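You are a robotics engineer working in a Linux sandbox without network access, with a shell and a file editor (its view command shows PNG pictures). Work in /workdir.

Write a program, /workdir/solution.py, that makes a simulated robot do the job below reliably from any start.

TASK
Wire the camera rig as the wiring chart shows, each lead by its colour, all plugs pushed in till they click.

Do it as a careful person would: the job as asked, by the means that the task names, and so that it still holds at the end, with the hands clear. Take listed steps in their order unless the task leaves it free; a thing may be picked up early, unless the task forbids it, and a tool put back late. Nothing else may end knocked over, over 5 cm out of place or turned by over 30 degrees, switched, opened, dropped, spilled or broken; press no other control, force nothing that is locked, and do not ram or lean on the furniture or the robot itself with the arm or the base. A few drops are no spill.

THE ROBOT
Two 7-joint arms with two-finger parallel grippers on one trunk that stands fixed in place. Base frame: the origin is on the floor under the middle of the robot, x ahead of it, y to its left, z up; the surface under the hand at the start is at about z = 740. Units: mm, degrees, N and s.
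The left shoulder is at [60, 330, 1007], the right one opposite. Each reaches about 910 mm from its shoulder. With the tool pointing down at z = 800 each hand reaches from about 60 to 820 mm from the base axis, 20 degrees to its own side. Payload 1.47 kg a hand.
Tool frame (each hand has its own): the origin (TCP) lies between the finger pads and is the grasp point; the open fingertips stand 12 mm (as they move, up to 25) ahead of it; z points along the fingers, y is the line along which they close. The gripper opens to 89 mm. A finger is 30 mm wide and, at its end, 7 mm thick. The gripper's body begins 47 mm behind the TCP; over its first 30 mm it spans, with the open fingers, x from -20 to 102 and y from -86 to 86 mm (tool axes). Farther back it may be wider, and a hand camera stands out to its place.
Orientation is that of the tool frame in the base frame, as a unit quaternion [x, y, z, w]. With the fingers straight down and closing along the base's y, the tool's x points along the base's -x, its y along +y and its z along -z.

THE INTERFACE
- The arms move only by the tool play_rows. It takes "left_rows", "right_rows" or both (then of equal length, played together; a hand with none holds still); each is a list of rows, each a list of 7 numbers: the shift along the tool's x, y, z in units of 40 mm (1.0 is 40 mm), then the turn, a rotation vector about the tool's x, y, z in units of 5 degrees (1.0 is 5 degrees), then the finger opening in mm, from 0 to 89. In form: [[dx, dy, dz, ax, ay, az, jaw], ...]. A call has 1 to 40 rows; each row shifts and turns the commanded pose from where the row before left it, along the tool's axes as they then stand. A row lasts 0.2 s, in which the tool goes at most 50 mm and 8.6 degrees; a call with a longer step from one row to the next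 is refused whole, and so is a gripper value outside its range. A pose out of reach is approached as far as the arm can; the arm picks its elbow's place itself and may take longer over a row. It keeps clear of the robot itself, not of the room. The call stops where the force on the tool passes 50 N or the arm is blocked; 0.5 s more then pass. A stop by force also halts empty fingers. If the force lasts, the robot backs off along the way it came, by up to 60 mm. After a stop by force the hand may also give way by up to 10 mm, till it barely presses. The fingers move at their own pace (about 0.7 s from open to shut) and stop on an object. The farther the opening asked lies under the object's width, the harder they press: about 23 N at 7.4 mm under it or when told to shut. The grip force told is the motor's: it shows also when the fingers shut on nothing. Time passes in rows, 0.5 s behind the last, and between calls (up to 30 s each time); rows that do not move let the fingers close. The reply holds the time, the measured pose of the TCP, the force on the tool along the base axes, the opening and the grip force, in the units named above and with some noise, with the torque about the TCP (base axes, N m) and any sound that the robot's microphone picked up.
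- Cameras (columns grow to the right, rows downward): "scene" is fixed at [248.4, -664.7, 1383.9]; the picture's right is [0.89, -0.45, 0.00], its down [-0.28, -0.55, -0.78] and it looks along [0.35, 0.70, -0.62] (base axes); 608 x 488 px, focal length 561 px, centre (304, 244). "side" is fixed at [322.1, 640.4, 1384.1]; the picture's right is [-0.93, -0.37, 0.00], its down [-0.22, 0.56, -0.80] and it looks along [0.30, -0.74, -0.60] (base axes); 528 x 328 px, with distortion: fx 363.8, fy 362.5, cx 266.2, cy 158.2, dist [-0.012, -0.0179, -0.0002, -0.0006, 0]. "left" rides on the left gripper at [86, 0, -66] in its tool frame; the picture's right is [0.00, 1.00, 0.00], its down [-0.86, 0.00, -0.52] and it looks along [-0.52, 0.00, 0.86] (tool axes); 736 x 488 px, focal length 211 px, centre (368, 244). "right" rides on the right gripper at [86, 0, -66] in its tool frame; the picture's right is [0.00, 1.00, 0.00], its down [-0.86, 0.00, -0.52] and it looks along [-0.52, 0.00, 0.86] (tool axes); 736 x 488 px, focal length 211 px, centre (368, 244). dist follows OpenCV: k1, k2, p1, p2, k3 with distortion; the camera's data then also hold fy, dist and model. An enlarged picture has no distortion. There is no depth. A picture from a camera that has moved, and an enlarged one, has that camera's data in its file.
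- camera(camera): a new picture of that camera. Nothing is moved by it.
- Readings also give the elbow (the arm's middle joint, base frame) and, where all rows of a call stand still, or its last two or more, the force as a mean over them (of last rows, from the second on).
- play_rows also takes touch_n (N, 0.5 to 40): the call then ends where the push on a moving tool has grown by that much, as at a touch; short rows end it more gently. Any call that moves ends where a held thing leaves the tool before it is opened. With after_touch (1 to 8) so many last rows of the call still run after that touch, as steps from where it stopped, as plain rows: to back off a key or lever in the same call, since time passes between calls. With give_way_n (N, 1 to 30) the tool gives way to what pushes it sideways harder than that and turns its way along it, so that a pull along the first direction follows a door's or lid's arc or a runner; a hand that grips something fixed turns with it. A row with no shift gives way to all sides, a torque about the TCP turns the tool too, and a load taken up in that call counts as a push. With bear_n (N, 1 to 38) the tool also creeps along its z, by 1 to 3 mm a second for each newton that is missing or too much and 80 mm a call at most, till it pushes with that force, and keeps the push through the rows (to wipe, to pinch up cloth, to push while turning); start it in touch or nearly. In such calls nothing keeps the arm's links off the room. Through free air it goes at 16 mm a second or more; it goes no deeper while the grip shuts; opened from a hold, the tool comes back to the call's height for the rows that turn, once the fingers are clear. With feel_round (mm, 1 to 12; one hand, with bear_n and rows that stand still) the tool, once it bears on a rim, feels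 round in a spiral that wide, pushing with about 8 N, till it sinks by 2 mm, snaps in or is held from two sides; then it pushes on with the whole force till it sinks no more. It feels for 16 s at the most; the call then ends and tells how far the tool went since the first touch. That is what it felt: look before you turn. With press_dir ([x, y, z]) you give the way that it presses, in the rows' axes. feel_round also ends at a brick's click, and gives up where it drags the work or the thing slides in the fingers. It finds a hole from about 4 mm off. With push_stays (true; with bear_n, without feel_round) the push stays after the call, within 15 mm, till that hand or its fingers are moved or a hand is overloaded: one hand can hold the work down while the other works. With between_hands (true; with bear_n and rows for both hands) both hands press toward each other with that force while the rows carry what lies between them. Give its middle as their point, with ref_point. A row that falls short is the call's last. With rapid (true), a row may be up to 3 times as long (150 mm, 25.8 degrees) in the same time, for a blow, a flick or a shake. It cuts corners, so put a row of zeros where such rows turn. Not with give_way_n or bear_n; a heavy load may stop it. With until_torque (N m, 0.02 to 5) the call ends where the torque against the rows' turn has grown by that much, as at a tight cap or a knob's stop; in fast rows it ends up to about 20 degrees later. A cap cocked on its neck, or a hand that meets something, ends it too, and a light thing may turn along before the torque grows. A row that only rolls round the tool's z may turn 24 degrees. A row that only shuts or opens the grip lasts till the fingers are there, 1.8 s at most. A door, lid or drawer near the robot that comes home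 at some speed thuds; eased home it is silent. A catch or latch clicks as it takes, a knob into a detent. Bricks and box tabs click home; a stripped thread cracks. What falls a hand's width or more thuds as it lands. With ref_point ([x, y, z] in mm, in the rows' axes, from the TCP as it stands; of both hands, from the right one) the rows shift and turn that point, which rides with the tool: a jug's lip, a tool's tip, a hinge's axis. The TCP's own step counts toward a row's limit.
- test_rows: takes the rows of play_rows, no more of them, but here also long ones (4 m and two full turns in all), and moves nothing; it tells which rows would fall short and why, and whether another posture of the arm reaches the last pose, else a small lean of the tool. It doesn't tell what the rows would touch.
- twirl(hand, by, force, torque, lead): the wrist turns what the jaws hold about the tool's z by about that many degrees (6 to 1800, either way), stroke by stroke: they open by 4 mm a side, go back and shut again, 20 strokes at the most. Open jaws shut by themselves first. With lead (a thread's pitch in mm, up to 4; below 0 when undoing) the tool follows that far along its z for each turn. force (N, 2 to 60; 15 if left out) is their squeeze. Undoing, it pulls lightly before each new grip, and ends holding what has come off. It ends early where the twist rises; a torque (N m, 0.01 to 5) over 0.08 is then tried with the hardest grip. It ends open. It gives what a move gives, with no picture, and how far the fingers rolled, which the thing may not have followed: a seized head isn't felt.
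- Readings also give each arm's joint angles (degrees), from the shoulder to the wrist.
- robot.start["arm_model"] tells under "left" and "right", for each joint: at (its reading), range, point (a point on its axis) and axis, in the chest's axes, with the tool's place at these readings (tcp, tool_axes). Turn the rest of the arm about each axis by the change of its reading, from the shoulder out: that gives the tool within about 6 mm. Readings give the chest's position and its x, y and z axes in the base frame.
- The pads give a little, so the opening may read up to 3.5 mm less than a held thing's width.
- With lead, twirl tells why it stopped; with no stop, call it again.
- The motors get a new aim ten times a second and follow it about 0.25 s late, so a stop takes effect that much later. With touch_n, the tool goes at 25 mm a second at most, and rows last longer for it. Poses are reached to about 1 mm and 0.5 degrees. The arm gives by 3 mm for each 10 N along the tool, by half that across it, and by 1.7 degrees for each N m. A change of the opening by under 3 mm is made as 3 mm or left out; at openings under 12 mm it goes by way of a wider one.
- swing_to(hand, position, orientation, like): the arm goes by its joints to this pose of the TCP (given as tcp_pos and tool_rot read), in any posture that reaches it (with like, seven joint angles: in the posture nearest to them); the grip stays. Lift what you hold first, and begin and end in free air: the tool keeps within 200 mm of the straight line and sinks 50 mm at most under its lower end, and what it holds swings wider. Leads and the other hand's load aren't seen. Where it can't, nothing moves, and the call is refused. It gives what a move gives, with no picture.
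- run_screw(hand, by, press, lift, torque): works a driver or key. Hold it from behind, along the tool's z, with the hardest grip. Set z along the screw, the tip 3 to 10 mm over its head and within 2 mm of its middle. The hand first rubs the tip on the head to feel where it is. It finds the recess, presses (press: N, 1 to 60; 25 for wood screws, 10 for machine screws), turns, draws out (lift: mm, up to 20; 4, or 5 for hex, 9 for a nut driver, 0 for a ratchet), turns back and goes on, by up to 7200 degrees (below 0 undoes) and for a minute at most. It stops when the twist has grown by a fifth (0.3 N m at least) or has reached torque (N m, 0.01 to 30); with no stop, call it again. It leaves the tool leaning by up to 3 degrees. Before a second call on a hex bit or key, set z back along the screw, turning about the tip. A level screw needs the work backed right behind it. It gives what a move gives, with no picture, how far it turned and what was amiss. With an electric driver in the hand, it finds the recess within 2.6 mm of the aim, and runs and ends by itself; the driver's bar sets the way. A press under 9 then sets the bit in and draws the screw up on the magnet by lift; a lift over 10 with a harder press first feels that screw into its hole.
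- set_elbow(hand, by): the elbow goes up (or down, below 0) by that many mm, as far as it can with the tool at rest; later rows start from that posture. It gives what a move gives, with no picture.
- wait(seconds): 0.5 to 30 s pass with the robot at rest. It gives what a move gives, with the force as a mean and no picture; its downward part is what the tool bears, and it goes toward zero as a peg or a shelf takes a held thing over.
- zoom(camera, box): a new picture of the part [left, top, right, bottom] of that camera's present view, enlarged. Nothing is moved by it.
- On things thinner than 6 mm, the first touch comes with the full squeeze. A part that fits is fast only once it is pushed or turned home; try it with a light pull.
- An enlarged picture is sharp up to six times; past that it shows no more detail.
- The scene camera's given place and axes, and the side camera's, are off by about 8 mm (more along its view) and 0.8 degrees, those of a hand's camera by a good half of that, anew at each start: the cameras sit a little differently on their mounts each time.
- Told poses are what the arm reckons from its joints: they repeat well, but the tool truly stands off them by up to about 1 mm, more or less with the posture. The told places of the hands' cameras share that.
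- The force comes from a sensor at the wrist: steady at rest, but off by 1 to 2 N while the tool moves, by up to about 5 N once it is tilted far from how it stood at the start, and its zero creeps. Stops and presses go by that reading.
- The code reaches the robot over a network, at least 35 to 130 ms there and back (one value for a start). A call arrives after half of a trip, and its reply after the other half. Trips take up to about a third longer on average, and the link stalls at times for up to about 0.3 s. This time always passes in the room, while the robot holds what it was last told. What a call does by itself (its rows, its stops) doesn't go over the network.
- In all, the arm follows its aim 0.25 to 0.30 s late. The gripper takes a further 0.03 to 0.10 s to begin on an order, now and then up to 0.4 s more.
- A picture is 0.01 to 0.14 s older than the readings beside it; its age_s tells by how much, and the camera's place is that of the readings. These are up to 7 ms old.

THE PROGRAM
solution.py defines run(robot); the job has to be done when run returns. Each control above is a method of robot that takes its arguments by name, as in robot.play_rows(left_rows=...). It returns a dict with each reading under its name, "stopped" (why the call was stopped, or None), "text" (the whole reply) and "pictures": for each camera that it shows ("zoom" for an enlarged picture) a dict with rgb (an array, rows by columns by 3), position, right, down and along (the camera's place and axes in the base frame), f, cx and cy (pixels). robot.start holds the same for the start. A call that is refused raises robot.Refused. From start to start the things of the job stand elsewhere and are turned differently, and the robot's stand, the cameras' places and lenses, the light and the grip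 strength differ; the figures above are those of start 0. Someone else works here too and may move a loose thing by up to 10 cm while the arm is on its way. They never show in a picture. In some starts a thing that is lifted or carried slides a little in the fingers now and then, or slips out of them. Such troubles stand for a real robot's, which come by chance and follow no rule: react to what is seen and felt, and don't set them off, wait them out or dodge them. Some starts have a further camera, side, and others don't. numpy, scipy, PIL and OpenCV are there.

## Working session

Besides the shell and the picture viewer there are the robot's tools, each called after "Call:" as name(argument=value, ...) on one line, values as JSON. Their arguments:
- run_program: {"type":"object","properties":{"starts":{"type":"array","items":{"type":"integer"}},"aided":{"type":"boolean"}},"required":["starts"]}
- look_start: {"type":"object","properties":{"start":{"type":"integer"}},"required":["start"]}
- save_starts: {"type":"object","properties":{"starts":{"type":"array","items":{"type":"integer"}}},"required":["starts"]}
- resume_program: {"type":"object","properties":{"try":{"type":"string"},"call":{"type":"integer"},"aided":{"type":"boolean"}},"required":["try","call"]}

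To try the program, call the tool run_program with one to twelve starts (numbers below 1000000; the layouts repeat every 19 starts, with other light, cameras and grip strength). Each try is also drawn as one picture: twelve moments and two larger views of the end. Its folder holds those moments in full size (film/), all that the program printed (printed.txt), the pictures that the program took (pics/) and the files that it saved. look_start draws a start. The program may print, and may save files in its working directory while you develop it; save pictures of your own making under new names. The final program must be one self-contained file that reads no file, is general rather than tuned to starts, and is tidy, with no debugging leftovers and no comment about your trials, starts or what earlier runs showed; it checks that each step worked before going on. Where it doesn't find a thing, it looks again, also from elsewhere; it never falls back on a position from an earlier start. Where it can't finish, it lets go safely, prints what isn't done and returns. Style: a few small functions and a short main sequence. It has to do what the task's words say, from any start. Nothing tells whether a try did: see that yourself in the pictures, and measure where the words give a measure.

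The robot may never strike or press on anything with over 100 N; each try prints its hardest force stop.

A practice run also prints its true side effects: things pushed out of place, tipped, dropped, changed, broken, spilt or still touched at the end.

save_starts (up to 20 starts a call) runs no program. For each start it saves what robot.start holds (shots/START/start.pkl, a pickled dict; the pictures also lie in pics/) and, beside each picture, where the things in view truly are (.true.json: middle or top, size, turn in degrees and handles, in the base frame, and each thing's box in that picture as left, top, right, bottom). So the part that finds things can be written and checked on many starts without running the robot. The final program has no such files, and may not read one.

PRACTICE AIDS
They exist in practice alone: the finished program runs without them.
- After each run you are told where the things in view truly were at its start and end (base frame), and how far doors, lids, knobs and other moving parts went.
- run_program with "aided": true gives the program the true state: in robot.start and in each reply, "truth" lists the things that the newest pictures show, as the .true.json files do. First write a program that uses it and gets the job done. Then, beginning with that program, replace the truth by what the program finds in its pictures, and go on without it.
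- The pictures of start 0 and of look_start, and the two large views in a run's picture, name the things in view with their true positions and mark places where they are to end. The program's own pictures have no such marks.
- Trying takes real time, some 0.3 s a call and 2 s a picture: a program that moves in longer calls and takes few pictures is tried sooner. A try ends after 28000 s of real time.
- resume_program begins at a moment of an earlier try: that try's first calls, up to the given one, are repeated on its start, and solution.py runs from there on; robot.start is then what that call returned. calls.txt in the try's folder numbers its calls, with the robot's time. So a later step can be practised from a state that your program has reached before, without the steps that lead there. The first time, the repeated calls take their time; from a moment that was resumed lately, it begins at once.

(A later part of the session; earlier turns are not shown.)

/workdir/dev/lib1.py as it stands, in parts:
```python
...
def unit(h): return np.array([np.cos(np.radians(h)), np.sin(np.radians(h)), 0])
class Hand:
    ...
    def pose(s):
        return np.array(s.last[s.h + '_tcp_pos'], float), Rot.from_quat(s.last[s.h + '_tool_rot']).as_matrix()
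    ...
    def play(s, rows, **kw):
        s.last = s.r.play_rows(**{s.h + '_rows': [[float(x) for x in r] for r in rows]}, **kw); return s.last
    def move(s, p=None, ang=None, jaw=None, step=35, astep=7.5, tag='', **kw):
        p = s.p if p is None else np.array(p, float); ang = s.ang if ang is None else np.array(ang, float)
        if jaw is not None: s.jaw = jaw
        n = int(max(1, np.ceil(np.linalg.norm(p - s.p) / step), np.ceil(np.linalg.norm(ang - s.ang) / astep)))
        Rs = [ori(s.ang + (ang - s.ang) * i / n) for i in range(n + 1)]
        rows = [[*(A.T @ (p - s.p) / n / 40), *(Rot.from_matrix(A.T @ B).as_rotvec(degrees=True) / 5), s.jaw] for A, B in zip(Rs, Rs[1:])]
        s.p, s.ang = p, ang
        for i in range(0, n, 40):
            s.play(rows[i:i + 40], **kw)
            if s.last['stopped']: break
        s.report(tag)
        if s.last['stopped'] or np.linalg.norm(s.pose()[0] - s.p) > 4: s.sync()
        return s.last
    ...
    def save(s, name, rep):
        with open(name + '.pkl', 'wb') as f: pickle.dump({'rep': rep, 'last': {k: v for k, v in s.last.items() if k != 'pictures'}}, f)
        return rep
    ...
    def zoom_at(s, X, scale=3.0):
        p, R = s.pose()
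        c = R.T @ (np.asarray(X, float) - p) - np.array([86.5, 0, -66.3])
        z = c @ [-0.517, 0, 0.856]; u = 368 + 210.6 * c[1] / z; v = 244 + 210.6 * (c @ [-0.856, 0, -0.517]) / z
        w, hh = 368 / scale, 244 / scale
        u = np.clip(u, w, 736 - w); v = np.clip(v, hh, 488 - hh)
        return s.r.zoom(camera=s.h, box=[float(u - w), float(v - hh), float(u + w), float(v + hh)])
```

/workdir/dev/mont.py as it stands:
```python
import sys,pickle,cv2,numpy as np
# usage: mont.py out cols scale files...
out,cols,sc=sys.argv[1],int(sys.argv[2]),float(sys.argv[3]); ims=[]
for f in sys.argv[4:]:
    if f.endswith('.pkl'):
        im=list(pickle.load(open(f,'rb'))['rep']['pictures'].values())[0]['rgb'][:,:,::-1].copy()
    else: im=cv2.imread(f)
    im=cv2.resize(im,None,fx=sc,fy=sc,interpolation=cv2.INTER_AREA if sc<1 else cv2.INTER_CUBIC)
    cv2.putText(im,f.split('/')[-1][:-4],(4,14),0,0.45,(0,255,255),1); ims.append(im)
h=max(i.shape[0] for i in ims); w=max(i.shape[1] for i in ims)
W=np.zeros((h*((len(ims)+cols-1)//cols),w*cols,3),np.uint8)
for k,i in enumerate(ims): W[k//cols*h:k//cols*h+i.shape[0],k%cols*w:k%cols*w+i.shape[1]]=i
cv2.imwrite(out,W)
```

```bash
cd /workdir; cut -c1-330 runs/004_start0/printed.txt | head -32; python3 dev/mont.py v/m.png 3 0.8 runs/004_start0/{y1,y2,g1}a.pkl runs/004_start0/{y1,y2,g1}b.pkl runs/004_start0/{y1,y2,g1}c.pkl runs/004_start0/{y1,y2,g1}f.pkl
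```

```text
 right [ 300. -400. 1050.] [90.  0.  0.] err [-0.2  0.3  0. ] [-0.4  0.2  0.1] F [0.0, 0.1, -0.3] w 88.8 0.0 t 3.2 []
pick {'name': 'yellow plug', 'centre': [537.0, 1.0, 746.0], 'size': [13.0, 13.0, 52.0], 'yaw': -151.0, 'tilt': 90, 'foot_top_z': [740.0, 753.0]}
 left [534.6   5.4 880. ] [-61.   0.   0.] err [-0.3 -0.1  0.2] [ 0.1 -0.1 -0.2] F [0.0, -0.2, 0.5] w 29.6 0.2 t 7.1 []
 left [534.6   5.4 800. ] [-61.   0.   0.] err [ 0.3 -0.4  0. ] [ 0.1 -0.1 -0.1] F [0.0, -0.1, 0.6] w 29.6 0.1 t 8.3 []
touch left [534.6   5.4 755. ] [-61.   0.   0.] err [ 0.5 -0.2 10.1] [ 0.1 -0.1  0. ] F [0.1, -0.2, 0.7] w 29.6 0.0 t 10.8 ["stopped in row 2 (left hand): the force on the tool changed by as much as was asked; the commanded pose now lies on the row's line, as far along as the tool got"]
 left [535.1   5.2 766.6] [-61.    0.1   0.1] err [-0.5  0.1 -0.3] [ 0.1  0.1 -0. ] F [0.0, -0.3, 0.0] w 29.6 0.1 t 11.6 []
shut left [535.1   5.2 766.6] [-61.    0.1   0.1] err [-0.5  0.2 -0.4] [ 0.1  0.1 -0.1] F [0.2, -0.4, -0.1] w 12.8 23.1 t 12.8 []
lift left [535.1   5.2 826.6] [-61.    0.1   0.1] err [-0.5 -0.1  0.6] [ 0.1  0.1 -0. ] F [0.2, -0.2, 0.4] w 12.8 23.0 t 14.0 []
carry left [622.6 294.  824.4] [0. 0. 0.] err [-0.7  0.3 -0.7] [-0.3  0.   0.2] F [0.4, -0.7, -0.3] w 12.8 23.0 t 17.8 []
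pre left [652.6 294.  809.4] [0. 0. 0.] err [0.2 0.9 0.5] [-0.3  0.   0.2] F [-0.1, -0.5, 0.2] w 12.8 23.0 t 19.3 []
in left [684.6 294.  809.4] [0. 0. 0.] err [-10.6  -0.7   0.4] [-0.3  0.1  0.3] F [2.4, -1.4, -0.4] w 12.8 22.7 t 22.7 ["stopped in row 13 (left hand): the force on the tool changed by as much as was asked; the commanded pose now lies on the row's line, as far along as the tool got"]
feel left [674.  293.3 809.8] [-0.3 -0.1 -0.3] err [ 9.1 -0.2  0.9] [ 0.1 -5.2 -0.4] F [-1.1, -0.2, 0.2] w 12.8 23.0 t 28.4 ['the left tool went since the first touch: [6.3, -0.3, 0.9]', 'stopped in row 3 (left hand): it sank and bears again, or is held from two sides; the commanded pose is now the measured one']
open left [683.1 293.1 810.7] [-0.   5.  -0.2] err [ 0.1 -0.2 -1.2] [0. 0. 0.] F [0.3, -0.3, -0.1] w 25.6 0.0 t 30.2 []
up left [678.1 293.1 880.7] [-0.   5.  -0.2] err [ 0.1 -0.1 -1.2] [0.  0.1 0. ] F [0.4, -0.3, 0.1] w 25.6 0.1 t 31.4 []
 left [ 450.  150. 1000.] [-0.   5.  -0.2] err [ 0.2  0.5 -1.5] [0.  0.1 0.1] F [0.1, -0.1, -0.2] w 25.6 0.0 t 34.0 []
pick {'name': 'yellow plug', 'centre': [510.0, -38.0, 747.0], 'size': [13.0, 13.0, 52.0], 'yaw': -151.0, 'tilt': 90, 'foot_top_z': [740.0, 753.0]}
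 left [507.6 -33.6 880. ] [-61.   0.   0.] err [ 0.2  0.4 -1.2] [ 0.  -0.2  0.1] F [0.3, -0.2, -0.2] w 29.6 0.0 t 36.6 []
 left [507.6 -33.6 800. ] [-61.   0.   0.] err [ 0.2  0.4 -0.9] [ 0.  -0.2  0. ] F [0.1, -0.2, 0.3] w 29.6 0.1 t 37.8 []
touch left [507.6 -33.6 755. ] [-61.   0.   0.] err [ 0.7 -0.1 10.2] [ 0.  -0.2  0.1] F [0.5, -0.7, 0.5] w 29.6 0.0 t 40.2 ["stopped in row 2 (left hand): the force on the tool changed by as much as was asked; the commanded pose now lies on the row's line, as far along as the tool got"]
 left [508.3 -33.7 766.7] [-61.1   0.2   0. ] err [-0.4  0.4 -0.5] [-0.   0.  -0.1] F [0.5, -0.5, 0.1] w 29.6 0.1 t 41.0 []
shut left [508.3 -33.7 766.7] [-61.1   0.2   0. ] err [-0.5  0.4 -0.5] [-0. -0. -0.] F [0.6, -0.5, -0.1] w 12.8 23.3 t 42.0 []
lift left [508.3 -33.7 826.7] [-61.1   0.2   0. ] err [-0.9  1.  -0.6] [-0. -0. -0.] F [-0.1, -0.2, -0.2] w 12.8 22.8 t 43.1 []
carry left [622.6  90.2 824.7] [0. 0. 0.] err [-0.3  0.8 -0.5] [-0.2 -0.2 -0.1] F [0.5, -0.3, 0.0] w 12.8 22.7 t 46.4 []
pre left [652.6  90.2 809.7] [0. 0. 0.] err [-1.   0.3 -1.7] [-0.1 -0.3  0. ] F [0.2, 0.0, -0.3] w 12.8 22.8 t 47.4 []
in left [684.6  90.2 809.7] [0. 0. 0.] err [-15.6   1.   -2.1] [-0.3 -0.3  0. ] F [0.1, 0.2, -0.2] w 12.8 23.2 t 50.4 ["stopped in row 11 (left hand): the force on the tool changed by as much as was asked; the commanded pose now lies on the row's line, as far along as the tool got"]
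feel left [669.   91.2 807.6] [-0.   0.3 -0.3] err [14.6 -1.3  3.1] [ 0.5 -2.6  0.1] F [-2.0, -0.2, 0.5] w 12.8 22.7 t 53.9 ['the left tool went since the first touch: [13.3, -0.2, 1.5]', 'heard: snap', 'stopped in row 3 (left hand): it sank and bears again, or is held from two sides; the commanded pose is now the measured one']
open left [683.6  89.9 810.7] [-0.1  3.   0.1] err [ 0.3  0.1 -0.1] [-0.  0. -0.] F [0.2, 0.2, -0.1] w 25.6 0.2 t 55.0 []
up left [678.6  89.9 880.7] [-0.1  3.   0.1] err [0.8 0.2 0.3] [-0.1  0.   0. ] F [0.1, -0.1, -0.2] w 25.6 0.1 t 56.4 []
 left [ 300.  400. 1050.] [-0.1  3.   0.1] err [-0.3 -0.5 -1.5] [-0.1  0.2  0. ] F [0.0, -0.2, 0.0] w 25.6 0.1 t 60.0 []
pick {'name': 'green plug', 'centre': [622.0, -181.0, 746.0], 'size': [14.0, 13.0, 51.0], 'yaw': -13.0, 'tilt': 90, 'foot_top_z': [740.0, 753.0]}
 right [ 620.9 -185.9  880. ] [77.  0.  0.] err [0.8 0.7 0.9] [-0.1  0.1 -0.1] F [0.4, -0.1, -0.1] w 29.6 0.0 t 63.4 []
 right [ 620.9 -185.9  800. ] [77.  0.  0.] err [1.7 0.6 2.1] [-0.3  0.2 -0.1] F [0.2, 0.2, 0.0] w 29.6 0.1 t 64.6 []
```

View /workdir/v/m.png

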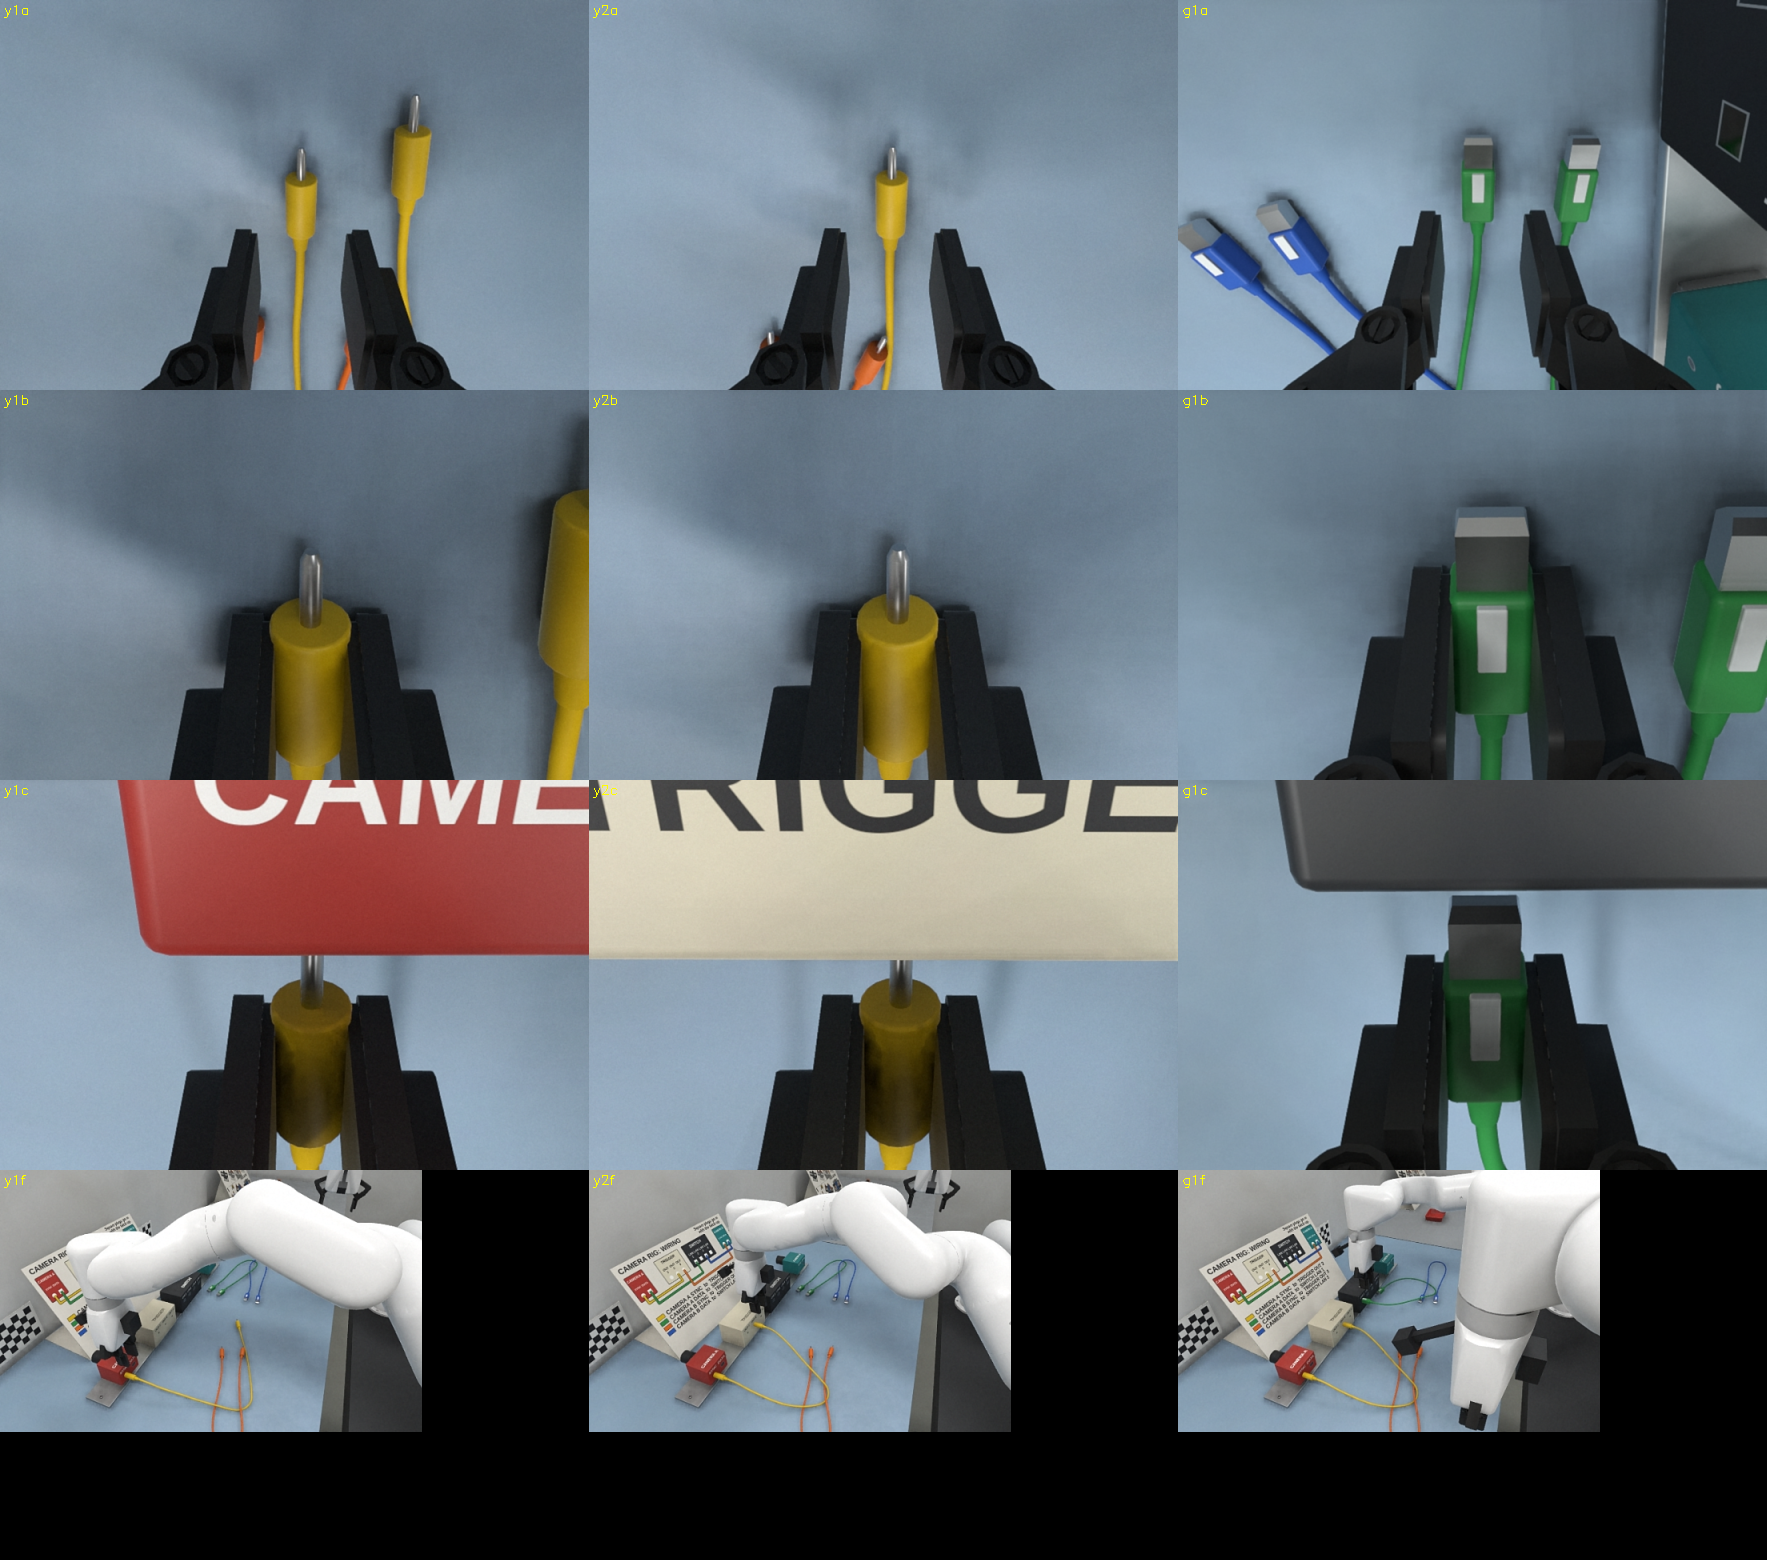

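View /workdir/runs/004_start0/film.png

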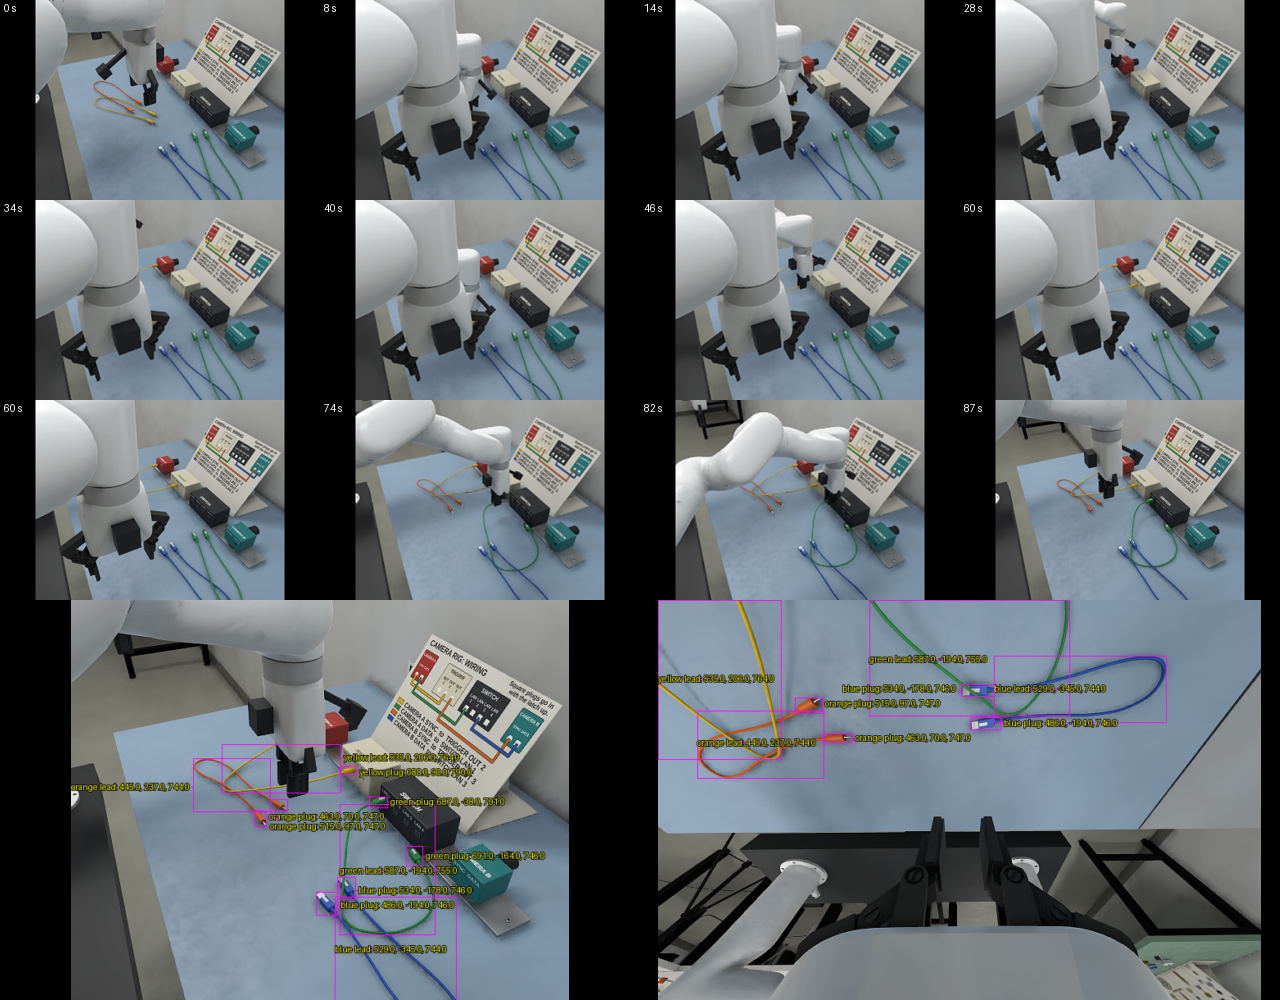

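```bash
cd /workdir; cat > dev/rigs.py <<'EOF'
import pickle,numpy as np,cv2,json
np.set_printoptions(precision=2,suppress=True,linewidth=200)
def proj(p,X):
    A=np.array([p['right'],p['down'],p['along']]).T
    q=(X-p['position'])@A; return q[...,:2]/q[...,2:]*p['f']+[p['cx'],p['cy']]
def rect(p,o,a,b,w,h,s):
    U,V=np.meshgrid(np.arange(int(w*s))/s,np.arange(int(h*s))/s)
    uv=proj(p,np.array(o)+U[...,None]*np.array(a)+V[...,None]*np.array(b))-0.5
    return cv2.remap(p['rgb'],uv[...,0].astype(np.float32),uv[...,1].astype(np.float32),cv2.INTER_LINEAR)[:,:,::-1].copy()
rows=[]
for s in range(19):
    d=pickle.load(open(f'shots/{s}/start.pkl','rb'))
    im=rect(d['pictures']['left'],[800,420,750],[0,-1,0],[-1,0,0],840,160,1.0)
    cv2.line(im,(0,100),(840,100),(0,255,255)); 
    for y in [300,0,-300]: cv2.line(im,(420-y,90),(420-y,130),(0,255,255))
    cv2.putText(im,str(s),(4,150),0,0.6,(0,255,255))
    rows.append(im)
    out=[]
    for c in ['left','right']:
        p=d['pictures'][c]; rgb=p['rgb'].astype(float)
        G=np.stack(np.meshgrid(np.linspace(300,680,30),np.linspace(-300,300,30),[740]),-1).reshape(-1,3)
        uv=proj(p,G).astype(int); ok=(uv>=0).all(1)&(uv<[736,488]).all(1); tb=np.median(rgb[uv[ok,1],uv[ok,0]],0)
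        L=np.log((rgb+4)/(tb+4)); a=L[...,0]-L[...,1]; b=L[...,2]-L[...,1]
        o=f'{s} {c[0]} {tb}'
        for col in ['yellow','orange','green','blue']:
            t=[t for t in json.load(open(f'shots/{s}/pics/000_{c}.true.json'))['things'] if t['name']==col+' plug']
            if not t: continue
            x0,y0,x1,y1=t[0]['box']; A=a[y0-5:y1+5,x0-5:x1+5].ravel(); B=b[y0-5:y1+5,x0-5:x1+5].ravel()
            k=np.argsort(-np.hypot(A,B))[10:50]; o+=f' {col[0]} {np.median(A[k]):.2f},{np.median(B[k]):.2f}'
        if c=='left': print(o)
rows.append(rows[-1]*0)
cv2.imwrite('v/m.png',np.hstack([np.vstack(rows[:10]),np.vstack(rows[10:])]))
EOF
python3 dev/rigs.py; python3 -c "import mujoco" ; python3 -c "import skimage"
```

```text
0 l [127. 147. 163.] y 0.31,-1.07 o 0.79,-0.68 g -0.56,-0.52 b -0.24,0.43
1 l [100. 123. 142.] y 0.32,-1.15 o 0.82,-0.70 g -0.65,-0.60 b -0.31,0.48
2 l [166. 186. 209.] y 0.23,-0.92 o 0.66,-0.61 g -0.69,-0.59 b -0.25,0.43
3 l [ 99. 119. 139.] y 0.30,-0.88 o 0.78,-0.62 g -0.36,-0.37 b -0.16,0.37
4 l [109. 121. 131.] y 0.31,-0.94 o 0.76,-0.62 g -0.59,-0.59 b -0.22,0.43
5 l [133. 145. 157.] y 0.29,-0.98 o 0.73,-0.60 g -0.60,-0.54 b -0.25,0.45
6 l [118.  145.5 173. ] y 0.30,-0.96 o 0.79,-0.64 g -0.55,-0.53 b -0.30,0.51
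7 l [117. 133. 151.] y 0.28,-0.77 o 0.76,-0.57 g -0.37,-0.37 b -0.14,0.33
8 l [118. 133. 143.] y 0.31,-1.29 o 0.81,-0.85 g -0.85,-0.68 b -0.71,0.70
9 l [112. 139. 170.] y 0.34,-1.20 o 0.78,-0.64 g -0.63,-0.59 b -0.32,0.50
10 l [129. 146. 156.] y 0.30,-0.97 o 0.77,-0.67 g -0.62,-0.61 b -0.32,0.50
11 l [132. 157. 176.] y 0.31,-1.11 o 0.75,-0.63 g -0.63,-0.57 b -0.31,0.49
12 l [147. 157. 168.] y 0.30,-1.28 o 0.80,-0.77 g -0.63,-0.64 b -0.31,0.51
13 l [103. 112. 121.] y 0.30,-1.09 o 0.80,-0.73 g -0.55,-0.57 b -0.25,0.46
14 l [136. 147. 158.] y 0.30,-1.16 o 0.77,-0.79 g -0.58,-0.58 b -0.36,0.57
15 l [128. 152. 179.] y 0.31,-0.85 o 0.78,-0.59 g -0.45,-0.41 b -0.29,0.50
16 l [131. 152. 172.] y 0.31,-1.09 o 0.80,-0.72 g -0.54,-0.54 b -0.33,0.52
17 l [119. 139. 157.] y 0.29,-0.87 o 0.78,-0.63 g -0.49,-0.46 b -0.28,0.50
18 l [109. 124. 136.] y 0.30,-1.10 o 0.75,-0.59 g -0.44,-0.46 b -0.20,0.41Traceback (most recent call last):
  File "<string>", line 1, in <module>
    import skimage
ModuleNotFoundError: No module named 'skimage'
```

View /workdir/v/m.png

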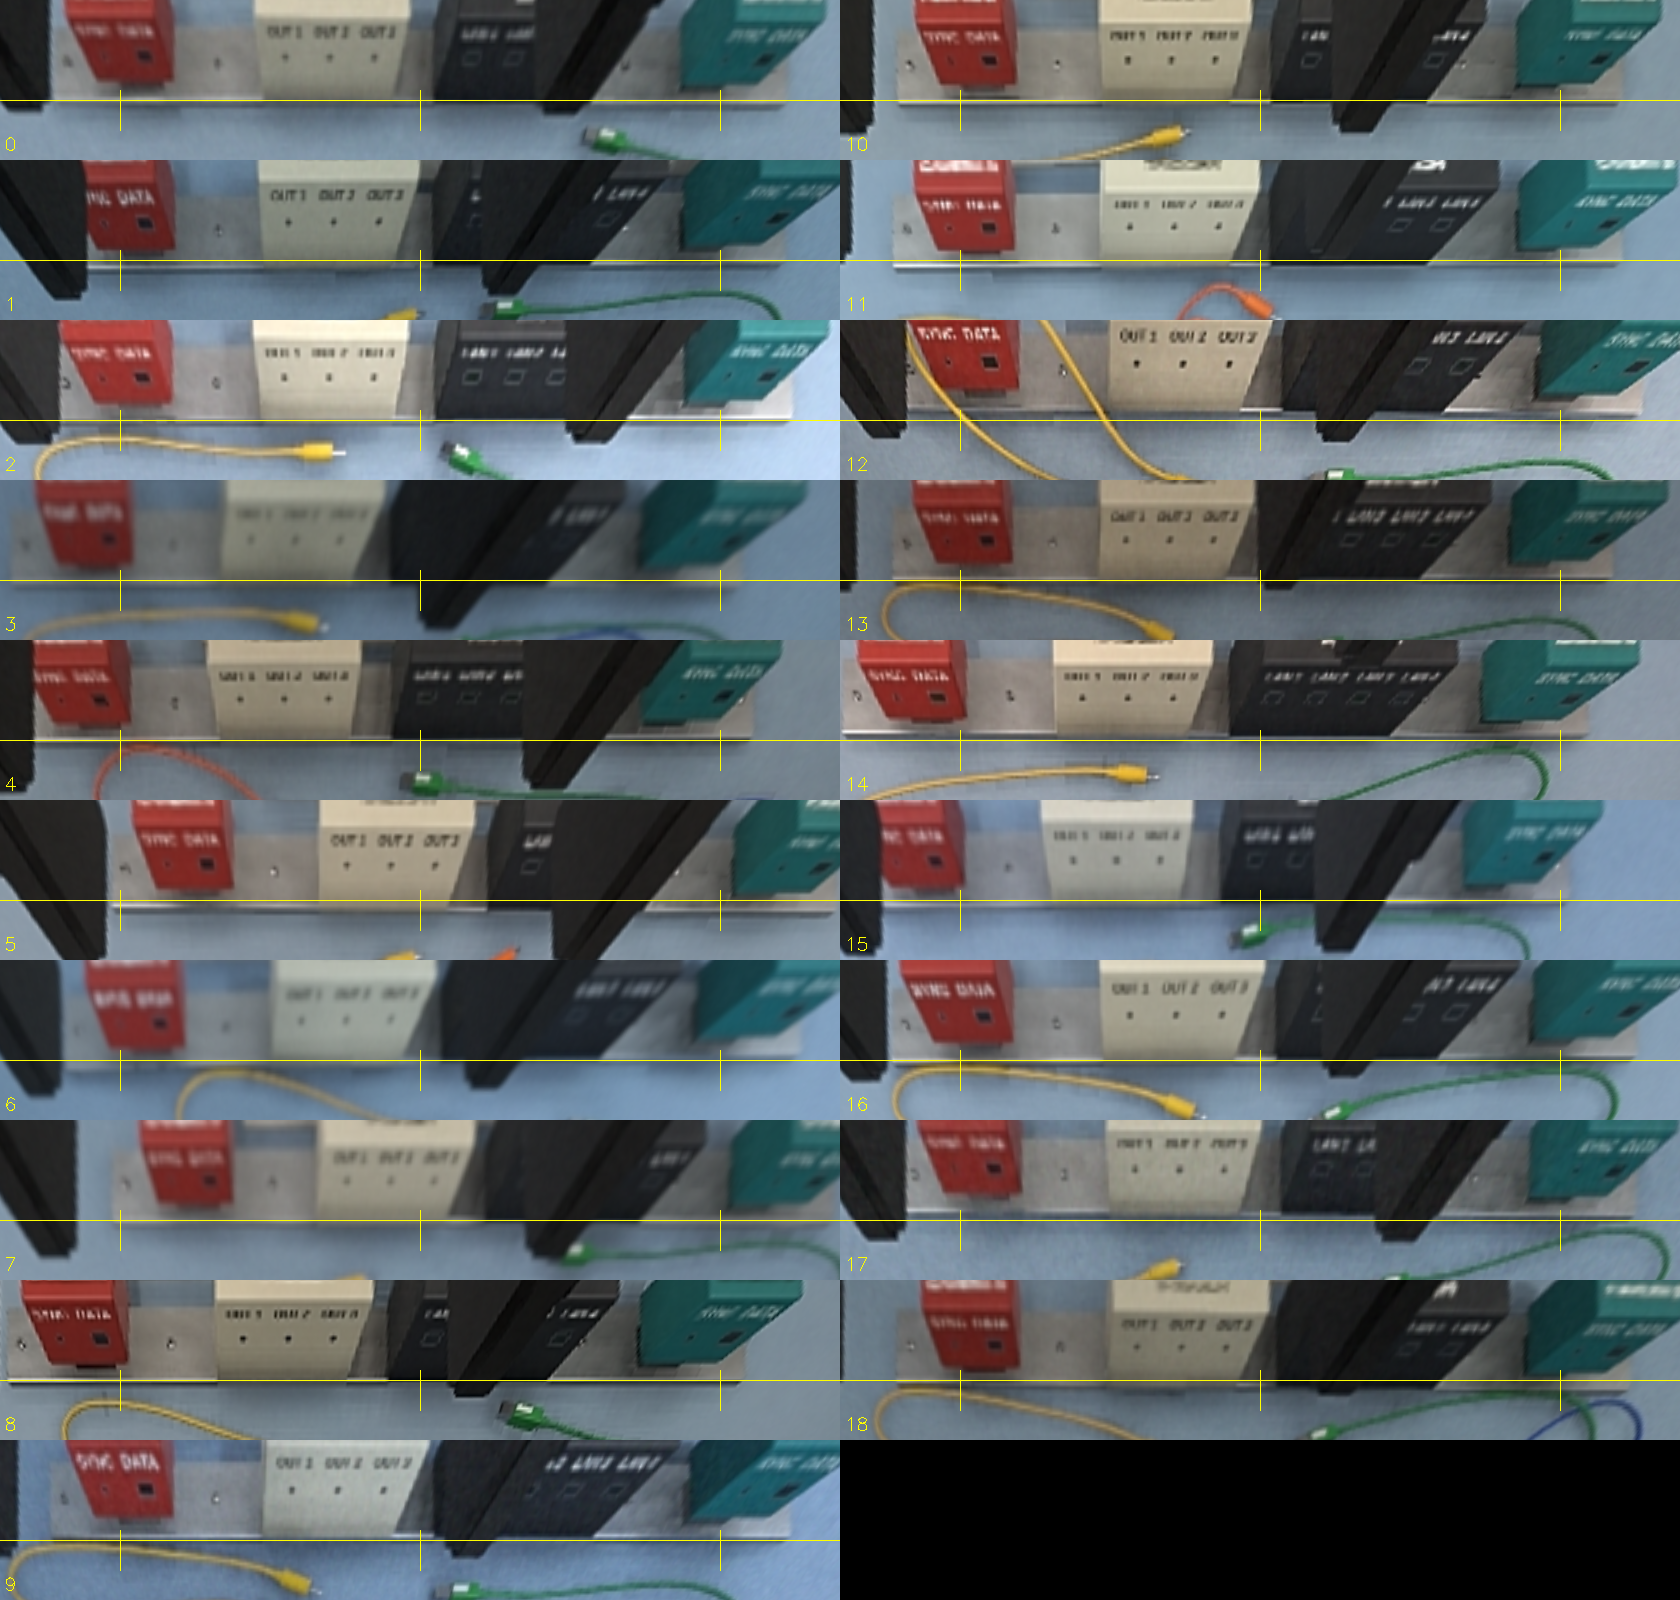

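```bash
cd /workdir; cat dev/lib1.py > solution.py; cat >> solution.py <<'EOF'
def plugs(robot, col):
    return [t for t in robot.start['truth'] if t['name'] == col + ' plug']
def do(robot, H, t, port, tag):
    c = np.array(t['centre']); hd = (t['yaw'] + 90 + 180) % 360 - 180; d = unit(hd)
    g = c - 5 * d
    H.move([g[0], g[1], 880], [hd, 0, 0], jaw=22)
    H.move([g[0], g[1], 780]); H.move([g[0], g[1], 755], touch_n=4, tag='touch')
    H.move(H.p + [0, 0, 1.0]); H.move(jaw=0, tag='shut')
    z = H.pose()[0][2] - 746.5
    H.move(H.p + [0, 0, 60], tag='lift')
    pre = np.array(port) + [-31 - 5, 0, z]
    H.move(pre + [-30, 0, 0], [0, 0, 0], step=20, astep=5, tag='carry')
    p, R = H.pose(); H.save(tag + 'c', H.zoom_at(p + R @ [10, 0, 18], 5))
    H.move(pre + [-6, 0, 0], tag='pre')
    for i in range(3):
        e = (pre - H.pose()[0]) * [0, 1, 1]
        H.move(H.p + [2, 0, 0] + e, tag='fix'); print('   off', H.pose()[0] - pre)
    for i in range(26):
        H.play([[1 / 40, 0, 0, 0, 0, 0, 0], [0] * 7, [0] * 7], touch_n=30); H.p = H.p + [1, 0, 0]
        print(i, H.pose()[0], H.last[H.h + '_ft_force'], H.last[H.h + '_moment'], H.last[H.h + '_tool_rot'], H.last.get('heard'), H.last['stopped'])
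        if abs(H.last[H.h + '_ft_force'][0]) > 30: break
    print(H.last.keys())
    H.move(H.p + [-4, 0, 0], tag='relax'); H.move(H.p + [-1, 0, 0], tag='pull'); H.move(H.p + [-1, 0, 0], tag='pull')
    H.move(jaw=22, tag='open'); H.move(H.p + [0, 0, 70], tag='up')
def shot(robot, H, tag):
    pic = robot.start['pictures']['scene']; p, R = H.pose()
    q = np.array([pic['right'], pic['down'], pic['along']]) @ (p - R[:, 2] * 70 - pic['position']); u, v = q[:2] / q[2] * pic['f'] + [pic['cx'], pic['cy']]
    H.save(tag, robot.zoom(camera='scene', box=[float(u - 121), float(v - 97), float(u + 121), float(v + 97)]))
def run(robot):
    L, R = Hand(robot, 'left'), Hand(robot, 'right')
    L.move([300, 450, 1050], [-90, 0, 0])
    R.move([540, -50, 860], [65, 38, 0], jaw=22); shot(robot, R, 'front')
    R.move([540, -50, 860], [155, 0, -38]); shot(robot, R, 'side')
    R.move([450, -200, 950], [90, 0, 0])
    t = max(plugs(robot, 'green'), key=lambda t: t['centre'][0] * -1)
    do(robot, R, t, [698.5, -37.7, 790.5], 'g1')
    R.move([300, -450, 1050])
    t = max(plugs(robot, 'yellow'), key=lambda t: t['centre'][0])
    do(robot, L, t, [698.6, 293.5, 789.7], 'y1')
EOF
```

```text
(no output)
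```

Call:
run_program(starts=[0], aided=true)

```text
start 0: the program crashed; ended at 8 s after 4 calls; force stops 0; side effects: none; picture: runs/005_start0/film.png
truly, at the start (base frame, mm): yellow lead middle [428.0, 110.0, 743.0]; yellow plug middle [510.0, -38.0, 746.0], turned -145.0 degrees; yellow plug middle [537.0, 1.0, 746.0], turned -151.0 degrees; green lead middle [606.0, -342.0, 744.0]; green plug middle [622.0, -181.0, 746.0], turned -13.0 degrees; green plug middle [665.0, -192.0, 746.0], turned -13.0 degrees; orange lead middle [429.0, 230.0, 744.0]; orange plug middle [462.0, 65.0, 746.0], turned -157.0 degrees; orange plug middle [514.0, 97.0, 746.0], turned -158.0 degrees; blue lead middle [532.0, -351.0, 744.0]; blue plug middle [486.0, -194.0, 746.0], turned 9.0 degrees; blue plug middle [528.0, -193.0, 746.0], turned 3.0 degrees
truly, at the end (base frame, mm): yellow lead middle [428.0, 110.0, 743.0]; yellow plug middle [510.0, -38.0, 746.0], turned -145.0 degrees; yellow plug middle [537.0, 1.0, 746.0], turned -151.0 degrees; green lead middle [606.0, -342.0, 744.0]; green plug middle [622.0, -181.0, 746.0], turned -13.0 degrees; green plug middle [665.0, -192.0, 746.0], turned -13.0 degrees; orange lead middle [429.0, 230.0, 744.0]; orange plug middle [462.0, 65.0, 746.0], turned -157.0 degrees; orange plug middle [514.0, 97.0, 746.0], turned -158.0 degrees; blue lead middle [532.0, -351.0, 744.0]; blue plug middle [486.0, -194.0, 746.0], turned 9.0 degrees; blue plug middle [528.0, -193.0, 746.0], turned 3.0 degrees; wiring chart middle [930.0, 45.0, 873.0], turned -94.0 degrees
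 left [ 300.  450. 1050.] [-90.   0.   0.] err [0.1 0.  0. ] [0.2 0.  0. ] F [0.4, 0.0, 0.2] w 88.8 0.1 t 3.0 []
 right [540. -50. 860.] [65. 38.  0.] err [0.4 0.1 0.7] [ 0.1  0.2 -0.2] F [0.0, 0.1, 0.0] w 21.6 0.0 t 7.8 []
Traceback (most recent call last):
  File "solution.py", line 80, in run
    R.move([540, -50, 860], [155, 0, -38]); shot(robot, R, 'side')
    ~~~~~~^^^^^^^^^^^^^^^^^^^^^^^^^^^^^^^^
  File "solution.py", line 27, in move
    s.play(rows[i:i + 40], **kw)
    ~~~~~~^^^^^^^^^^^^^^^^^^^^^^
  File "solution.py", line 18, in play
    s.last = s.r.play_rows(**{s.h + '_rows': [[float(x) for x in r] for r in rows]}, **kw); return s.last
             ~~~~~~~~~~~~~^^^^^^^^^^^^^^^^^^^^^^^^^^^^^^^^^^^^^^^^^^^^^^^^^^^^^^^^^^^^^^^^
Refused: row 1 steps farther than a row can; nothing moved
```

```bash
cd /workdir; sed -i 's/np.ceil(np.linalg.norm(ang - s.ang) \/ astep)/np.ceil(np.abs(ang - s.ang).sum() \/ astep)/' dev/lib1.py solution.py
```

```text
(no output)
```

Call:
run_program(starts=[0], aided=true)

```text
start 0: the program ran to its end; ended at 124 s after 93 calls; force stops 0; side effects: none; picture: runs/006_start0/film.png
truly, at the start (base frame, mm): yellow lead middle [428.0, 110.0, 743.0]; yellow plug middle [510.0, -38.0, 746.0], turned -145.0 degrees; yellow plug middle [537.0, 1.0, 746.0], turned -151.0 degrees; green lead middle [606.0, -342.0, 744.0]; green plug middle [622.0, -181.0, 746.0], turned -13.0 degrees; green plug middle [665.0, -192.0, 746.0], turned -13.0 degrees; orange lead middle [429.0, 230.0, 744.0]; orange plug middle [462.0, 65.0, 746.0], turned -157.0 degrees; orange plug middle [514.0, 97.0, 746.0], turned -158.0 degrees; blue lead middle [532.0, -351.0, 744.0]; blue plug middle [486.0, -194.0, 746.0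], turned 9.0 degrees; blue plug middle [528.0, -193.0, 746.0], turned 3.0 degrees
truly, at the end (base frame, mm): yellow lead middle [484.0, 189.0, 753.0]; yellow plug middle [510.0, -38.0, 747.0], turned -151.0 degrees; yellow plug middle [688.0, 293.0, 790.0], turned -90.0 degrees; green lead middle [587.0, -193.0, 755.0]; green plug middle [688.0, -38.0, 790.0], turned -90.0 degrees; green plug middle [691.0, -161.0, 746.0], turned -9.0 degrees; orange lead middle [435.0, 238.0, 744.0]; orange plug middle [458.0, 75.0, 747.0], turned -167.0 degrees; orange plug middle [515.0, 97.0, 747.0], turned -158.0 degrees; blue lead middle [530.0, -345.0, 744.0]; blue plug middle [486.0, -194.0, 746.0], turned 9.0 degrees; blue plug middle [531.0, -179.0, 746.0], turned 3.0 degrees; wiring chart middle [930.0, 45.0, 873.0], turned -94.0 degrees
5, -0.7, 1.0] [0.0, -0.02, -0.01] [1.0, -0.001, 0.0, 0.004] None None
12 [674.2 293.2 810.2] [-4.6, -0.1, 1.8] [-0.03, -0.03, -0.01] [1.0, 0.0, -0.001, 0.003] None None
13 [674.5 293.1 810.2] [-5.3, -0.1, 2.2] [0.0, -0.01, -0.01] [1.0, 0.0, -0.001, 0.003] None None
14 [675.3 293.1 809.9] [-6.7, 0.2, 2.3] [0.01, -0.02, 0.01] [1.0, 0.0, -0.002, 0.003] None None
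15 [677.5 293.2 810. ] [-3.2, -0.4, 1.0] [-0.03, 0.04, -0.01] [1.0, -0.001, 0.0, 0.004] None None
16 [677.9 293.1 810. ] [-4.9, -0.2, 1.6] [0.02, 0.07, 0.0] [1.0, 0.0, -0.001, 0.002] None None
17 [678.  293.1 810. ] [-5.7, -0.1, 2.2] [0.01, 0.05, 0.0] [1.0, 0.0, -0.001, 0.002] None None
18 [678.7 293.3 810.1] [-8.1, -0.4, 3.0] [0.0, 0.06, -0.01] [1.0, -0.001, -0.002, 0.002] None None
19 [679.2 293.3 810.2] [-11.1, -0.2, 4.3] [0.03, 0.01, 0.01] [1.0, 0.0, -0.004, 0.003] None None
20 [679.4 293.3 810.2] [-12.0, -0.2, 4.6] [0.04, 0.04, 0.0] [1.0, 0.0, -0.004, 0.003] None None
21 [680.3 293.2 810.1] [-14.2, 0.0, 5.3] [-0.02, 0.11, 0.0] [1.0, -0.001, -0.004, 0.003] None None
22 [680.5 293.2 810.1] [-15.3, -0.1, 5.4] [0.0, 0.1, 0.0] [1.0, -0.001, -0.005, 0.003] None None
23 [683.6 293.3 810.2] [-8.9, 0.1, 3.0] [0.0, 0.08, 0.0] [1.0, 0.0, -0.003, 0.003] snap None
24 [684.3 293.1 810. ] [-9.6, 0.1, 3.5] [0.02, 0.07, 0.0] [1.0, 0.0, -0.004, 0.003] None None
25 [684.3 293.1 810. ] [-11.6, 0.3, 4.3] [-0.01, 0.09, 0.01] [1.0, 0.0, -0.004, 0.003] None None
dict_keys(['stopped', 'text', 't', 'left_tcp_pos', 'left_tool_rot', 'left_ft_force', 'left_mean force', 'left_moment', 'left_gripper_width', 'left_gripper_force', 'left_joint angles', 'left_elbow', 'right_tcp_pos', 'right_tool_rot', 'right_ft_force', 'right_mean force', 'right_moment', 'right_gripper_width', 'right_gripper_force', 'right_joint angles', 'right_elbow', "left joints allow a turn about the tool's z of", 'chest position', 'chest axes', 'truth', 'pictures'])
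relax left [684.6 293.  810.9] [0. 0. 0.] err [-0.4  0.1 -1.1] [-0.3  0.1  0. ] F [-0.9, 0.0, 0.1] w 12.8 22.9 t 120.6 []
pull left [683.6 293.  810.9] [0. 0. 0.] err [ 0.6  0.1 -1.1] [-0.3  0.1  0. ] F [0.0, 0.0, -0.3] w 12.8 23.0 t 121.4 []
pull left [682.6 293.  810.9] [0. 0. 0.] err [ 1.5  0.2 -1.1] [-0.3  0.2  0.1] F [2.9, -0.7, -1.0] w 12.8 22.9 t 122.2 []
open left [682.6 293.  810.9] [0. 0. 0.] err [ 0.2 -0.2 -1.1] [-0.3  0.2  0.1] F [0.1, 0.0, -0.1] w 21.6 0.1 t 123.2 []
up left [682.6 293.  880.9] [0. 0. 0.] err [-0.6  0.7 -1.7] [-0.1  0.   0. ] F [0.6, -0.3, -0.8] w 21.6 0.0 t 124.2 []
```

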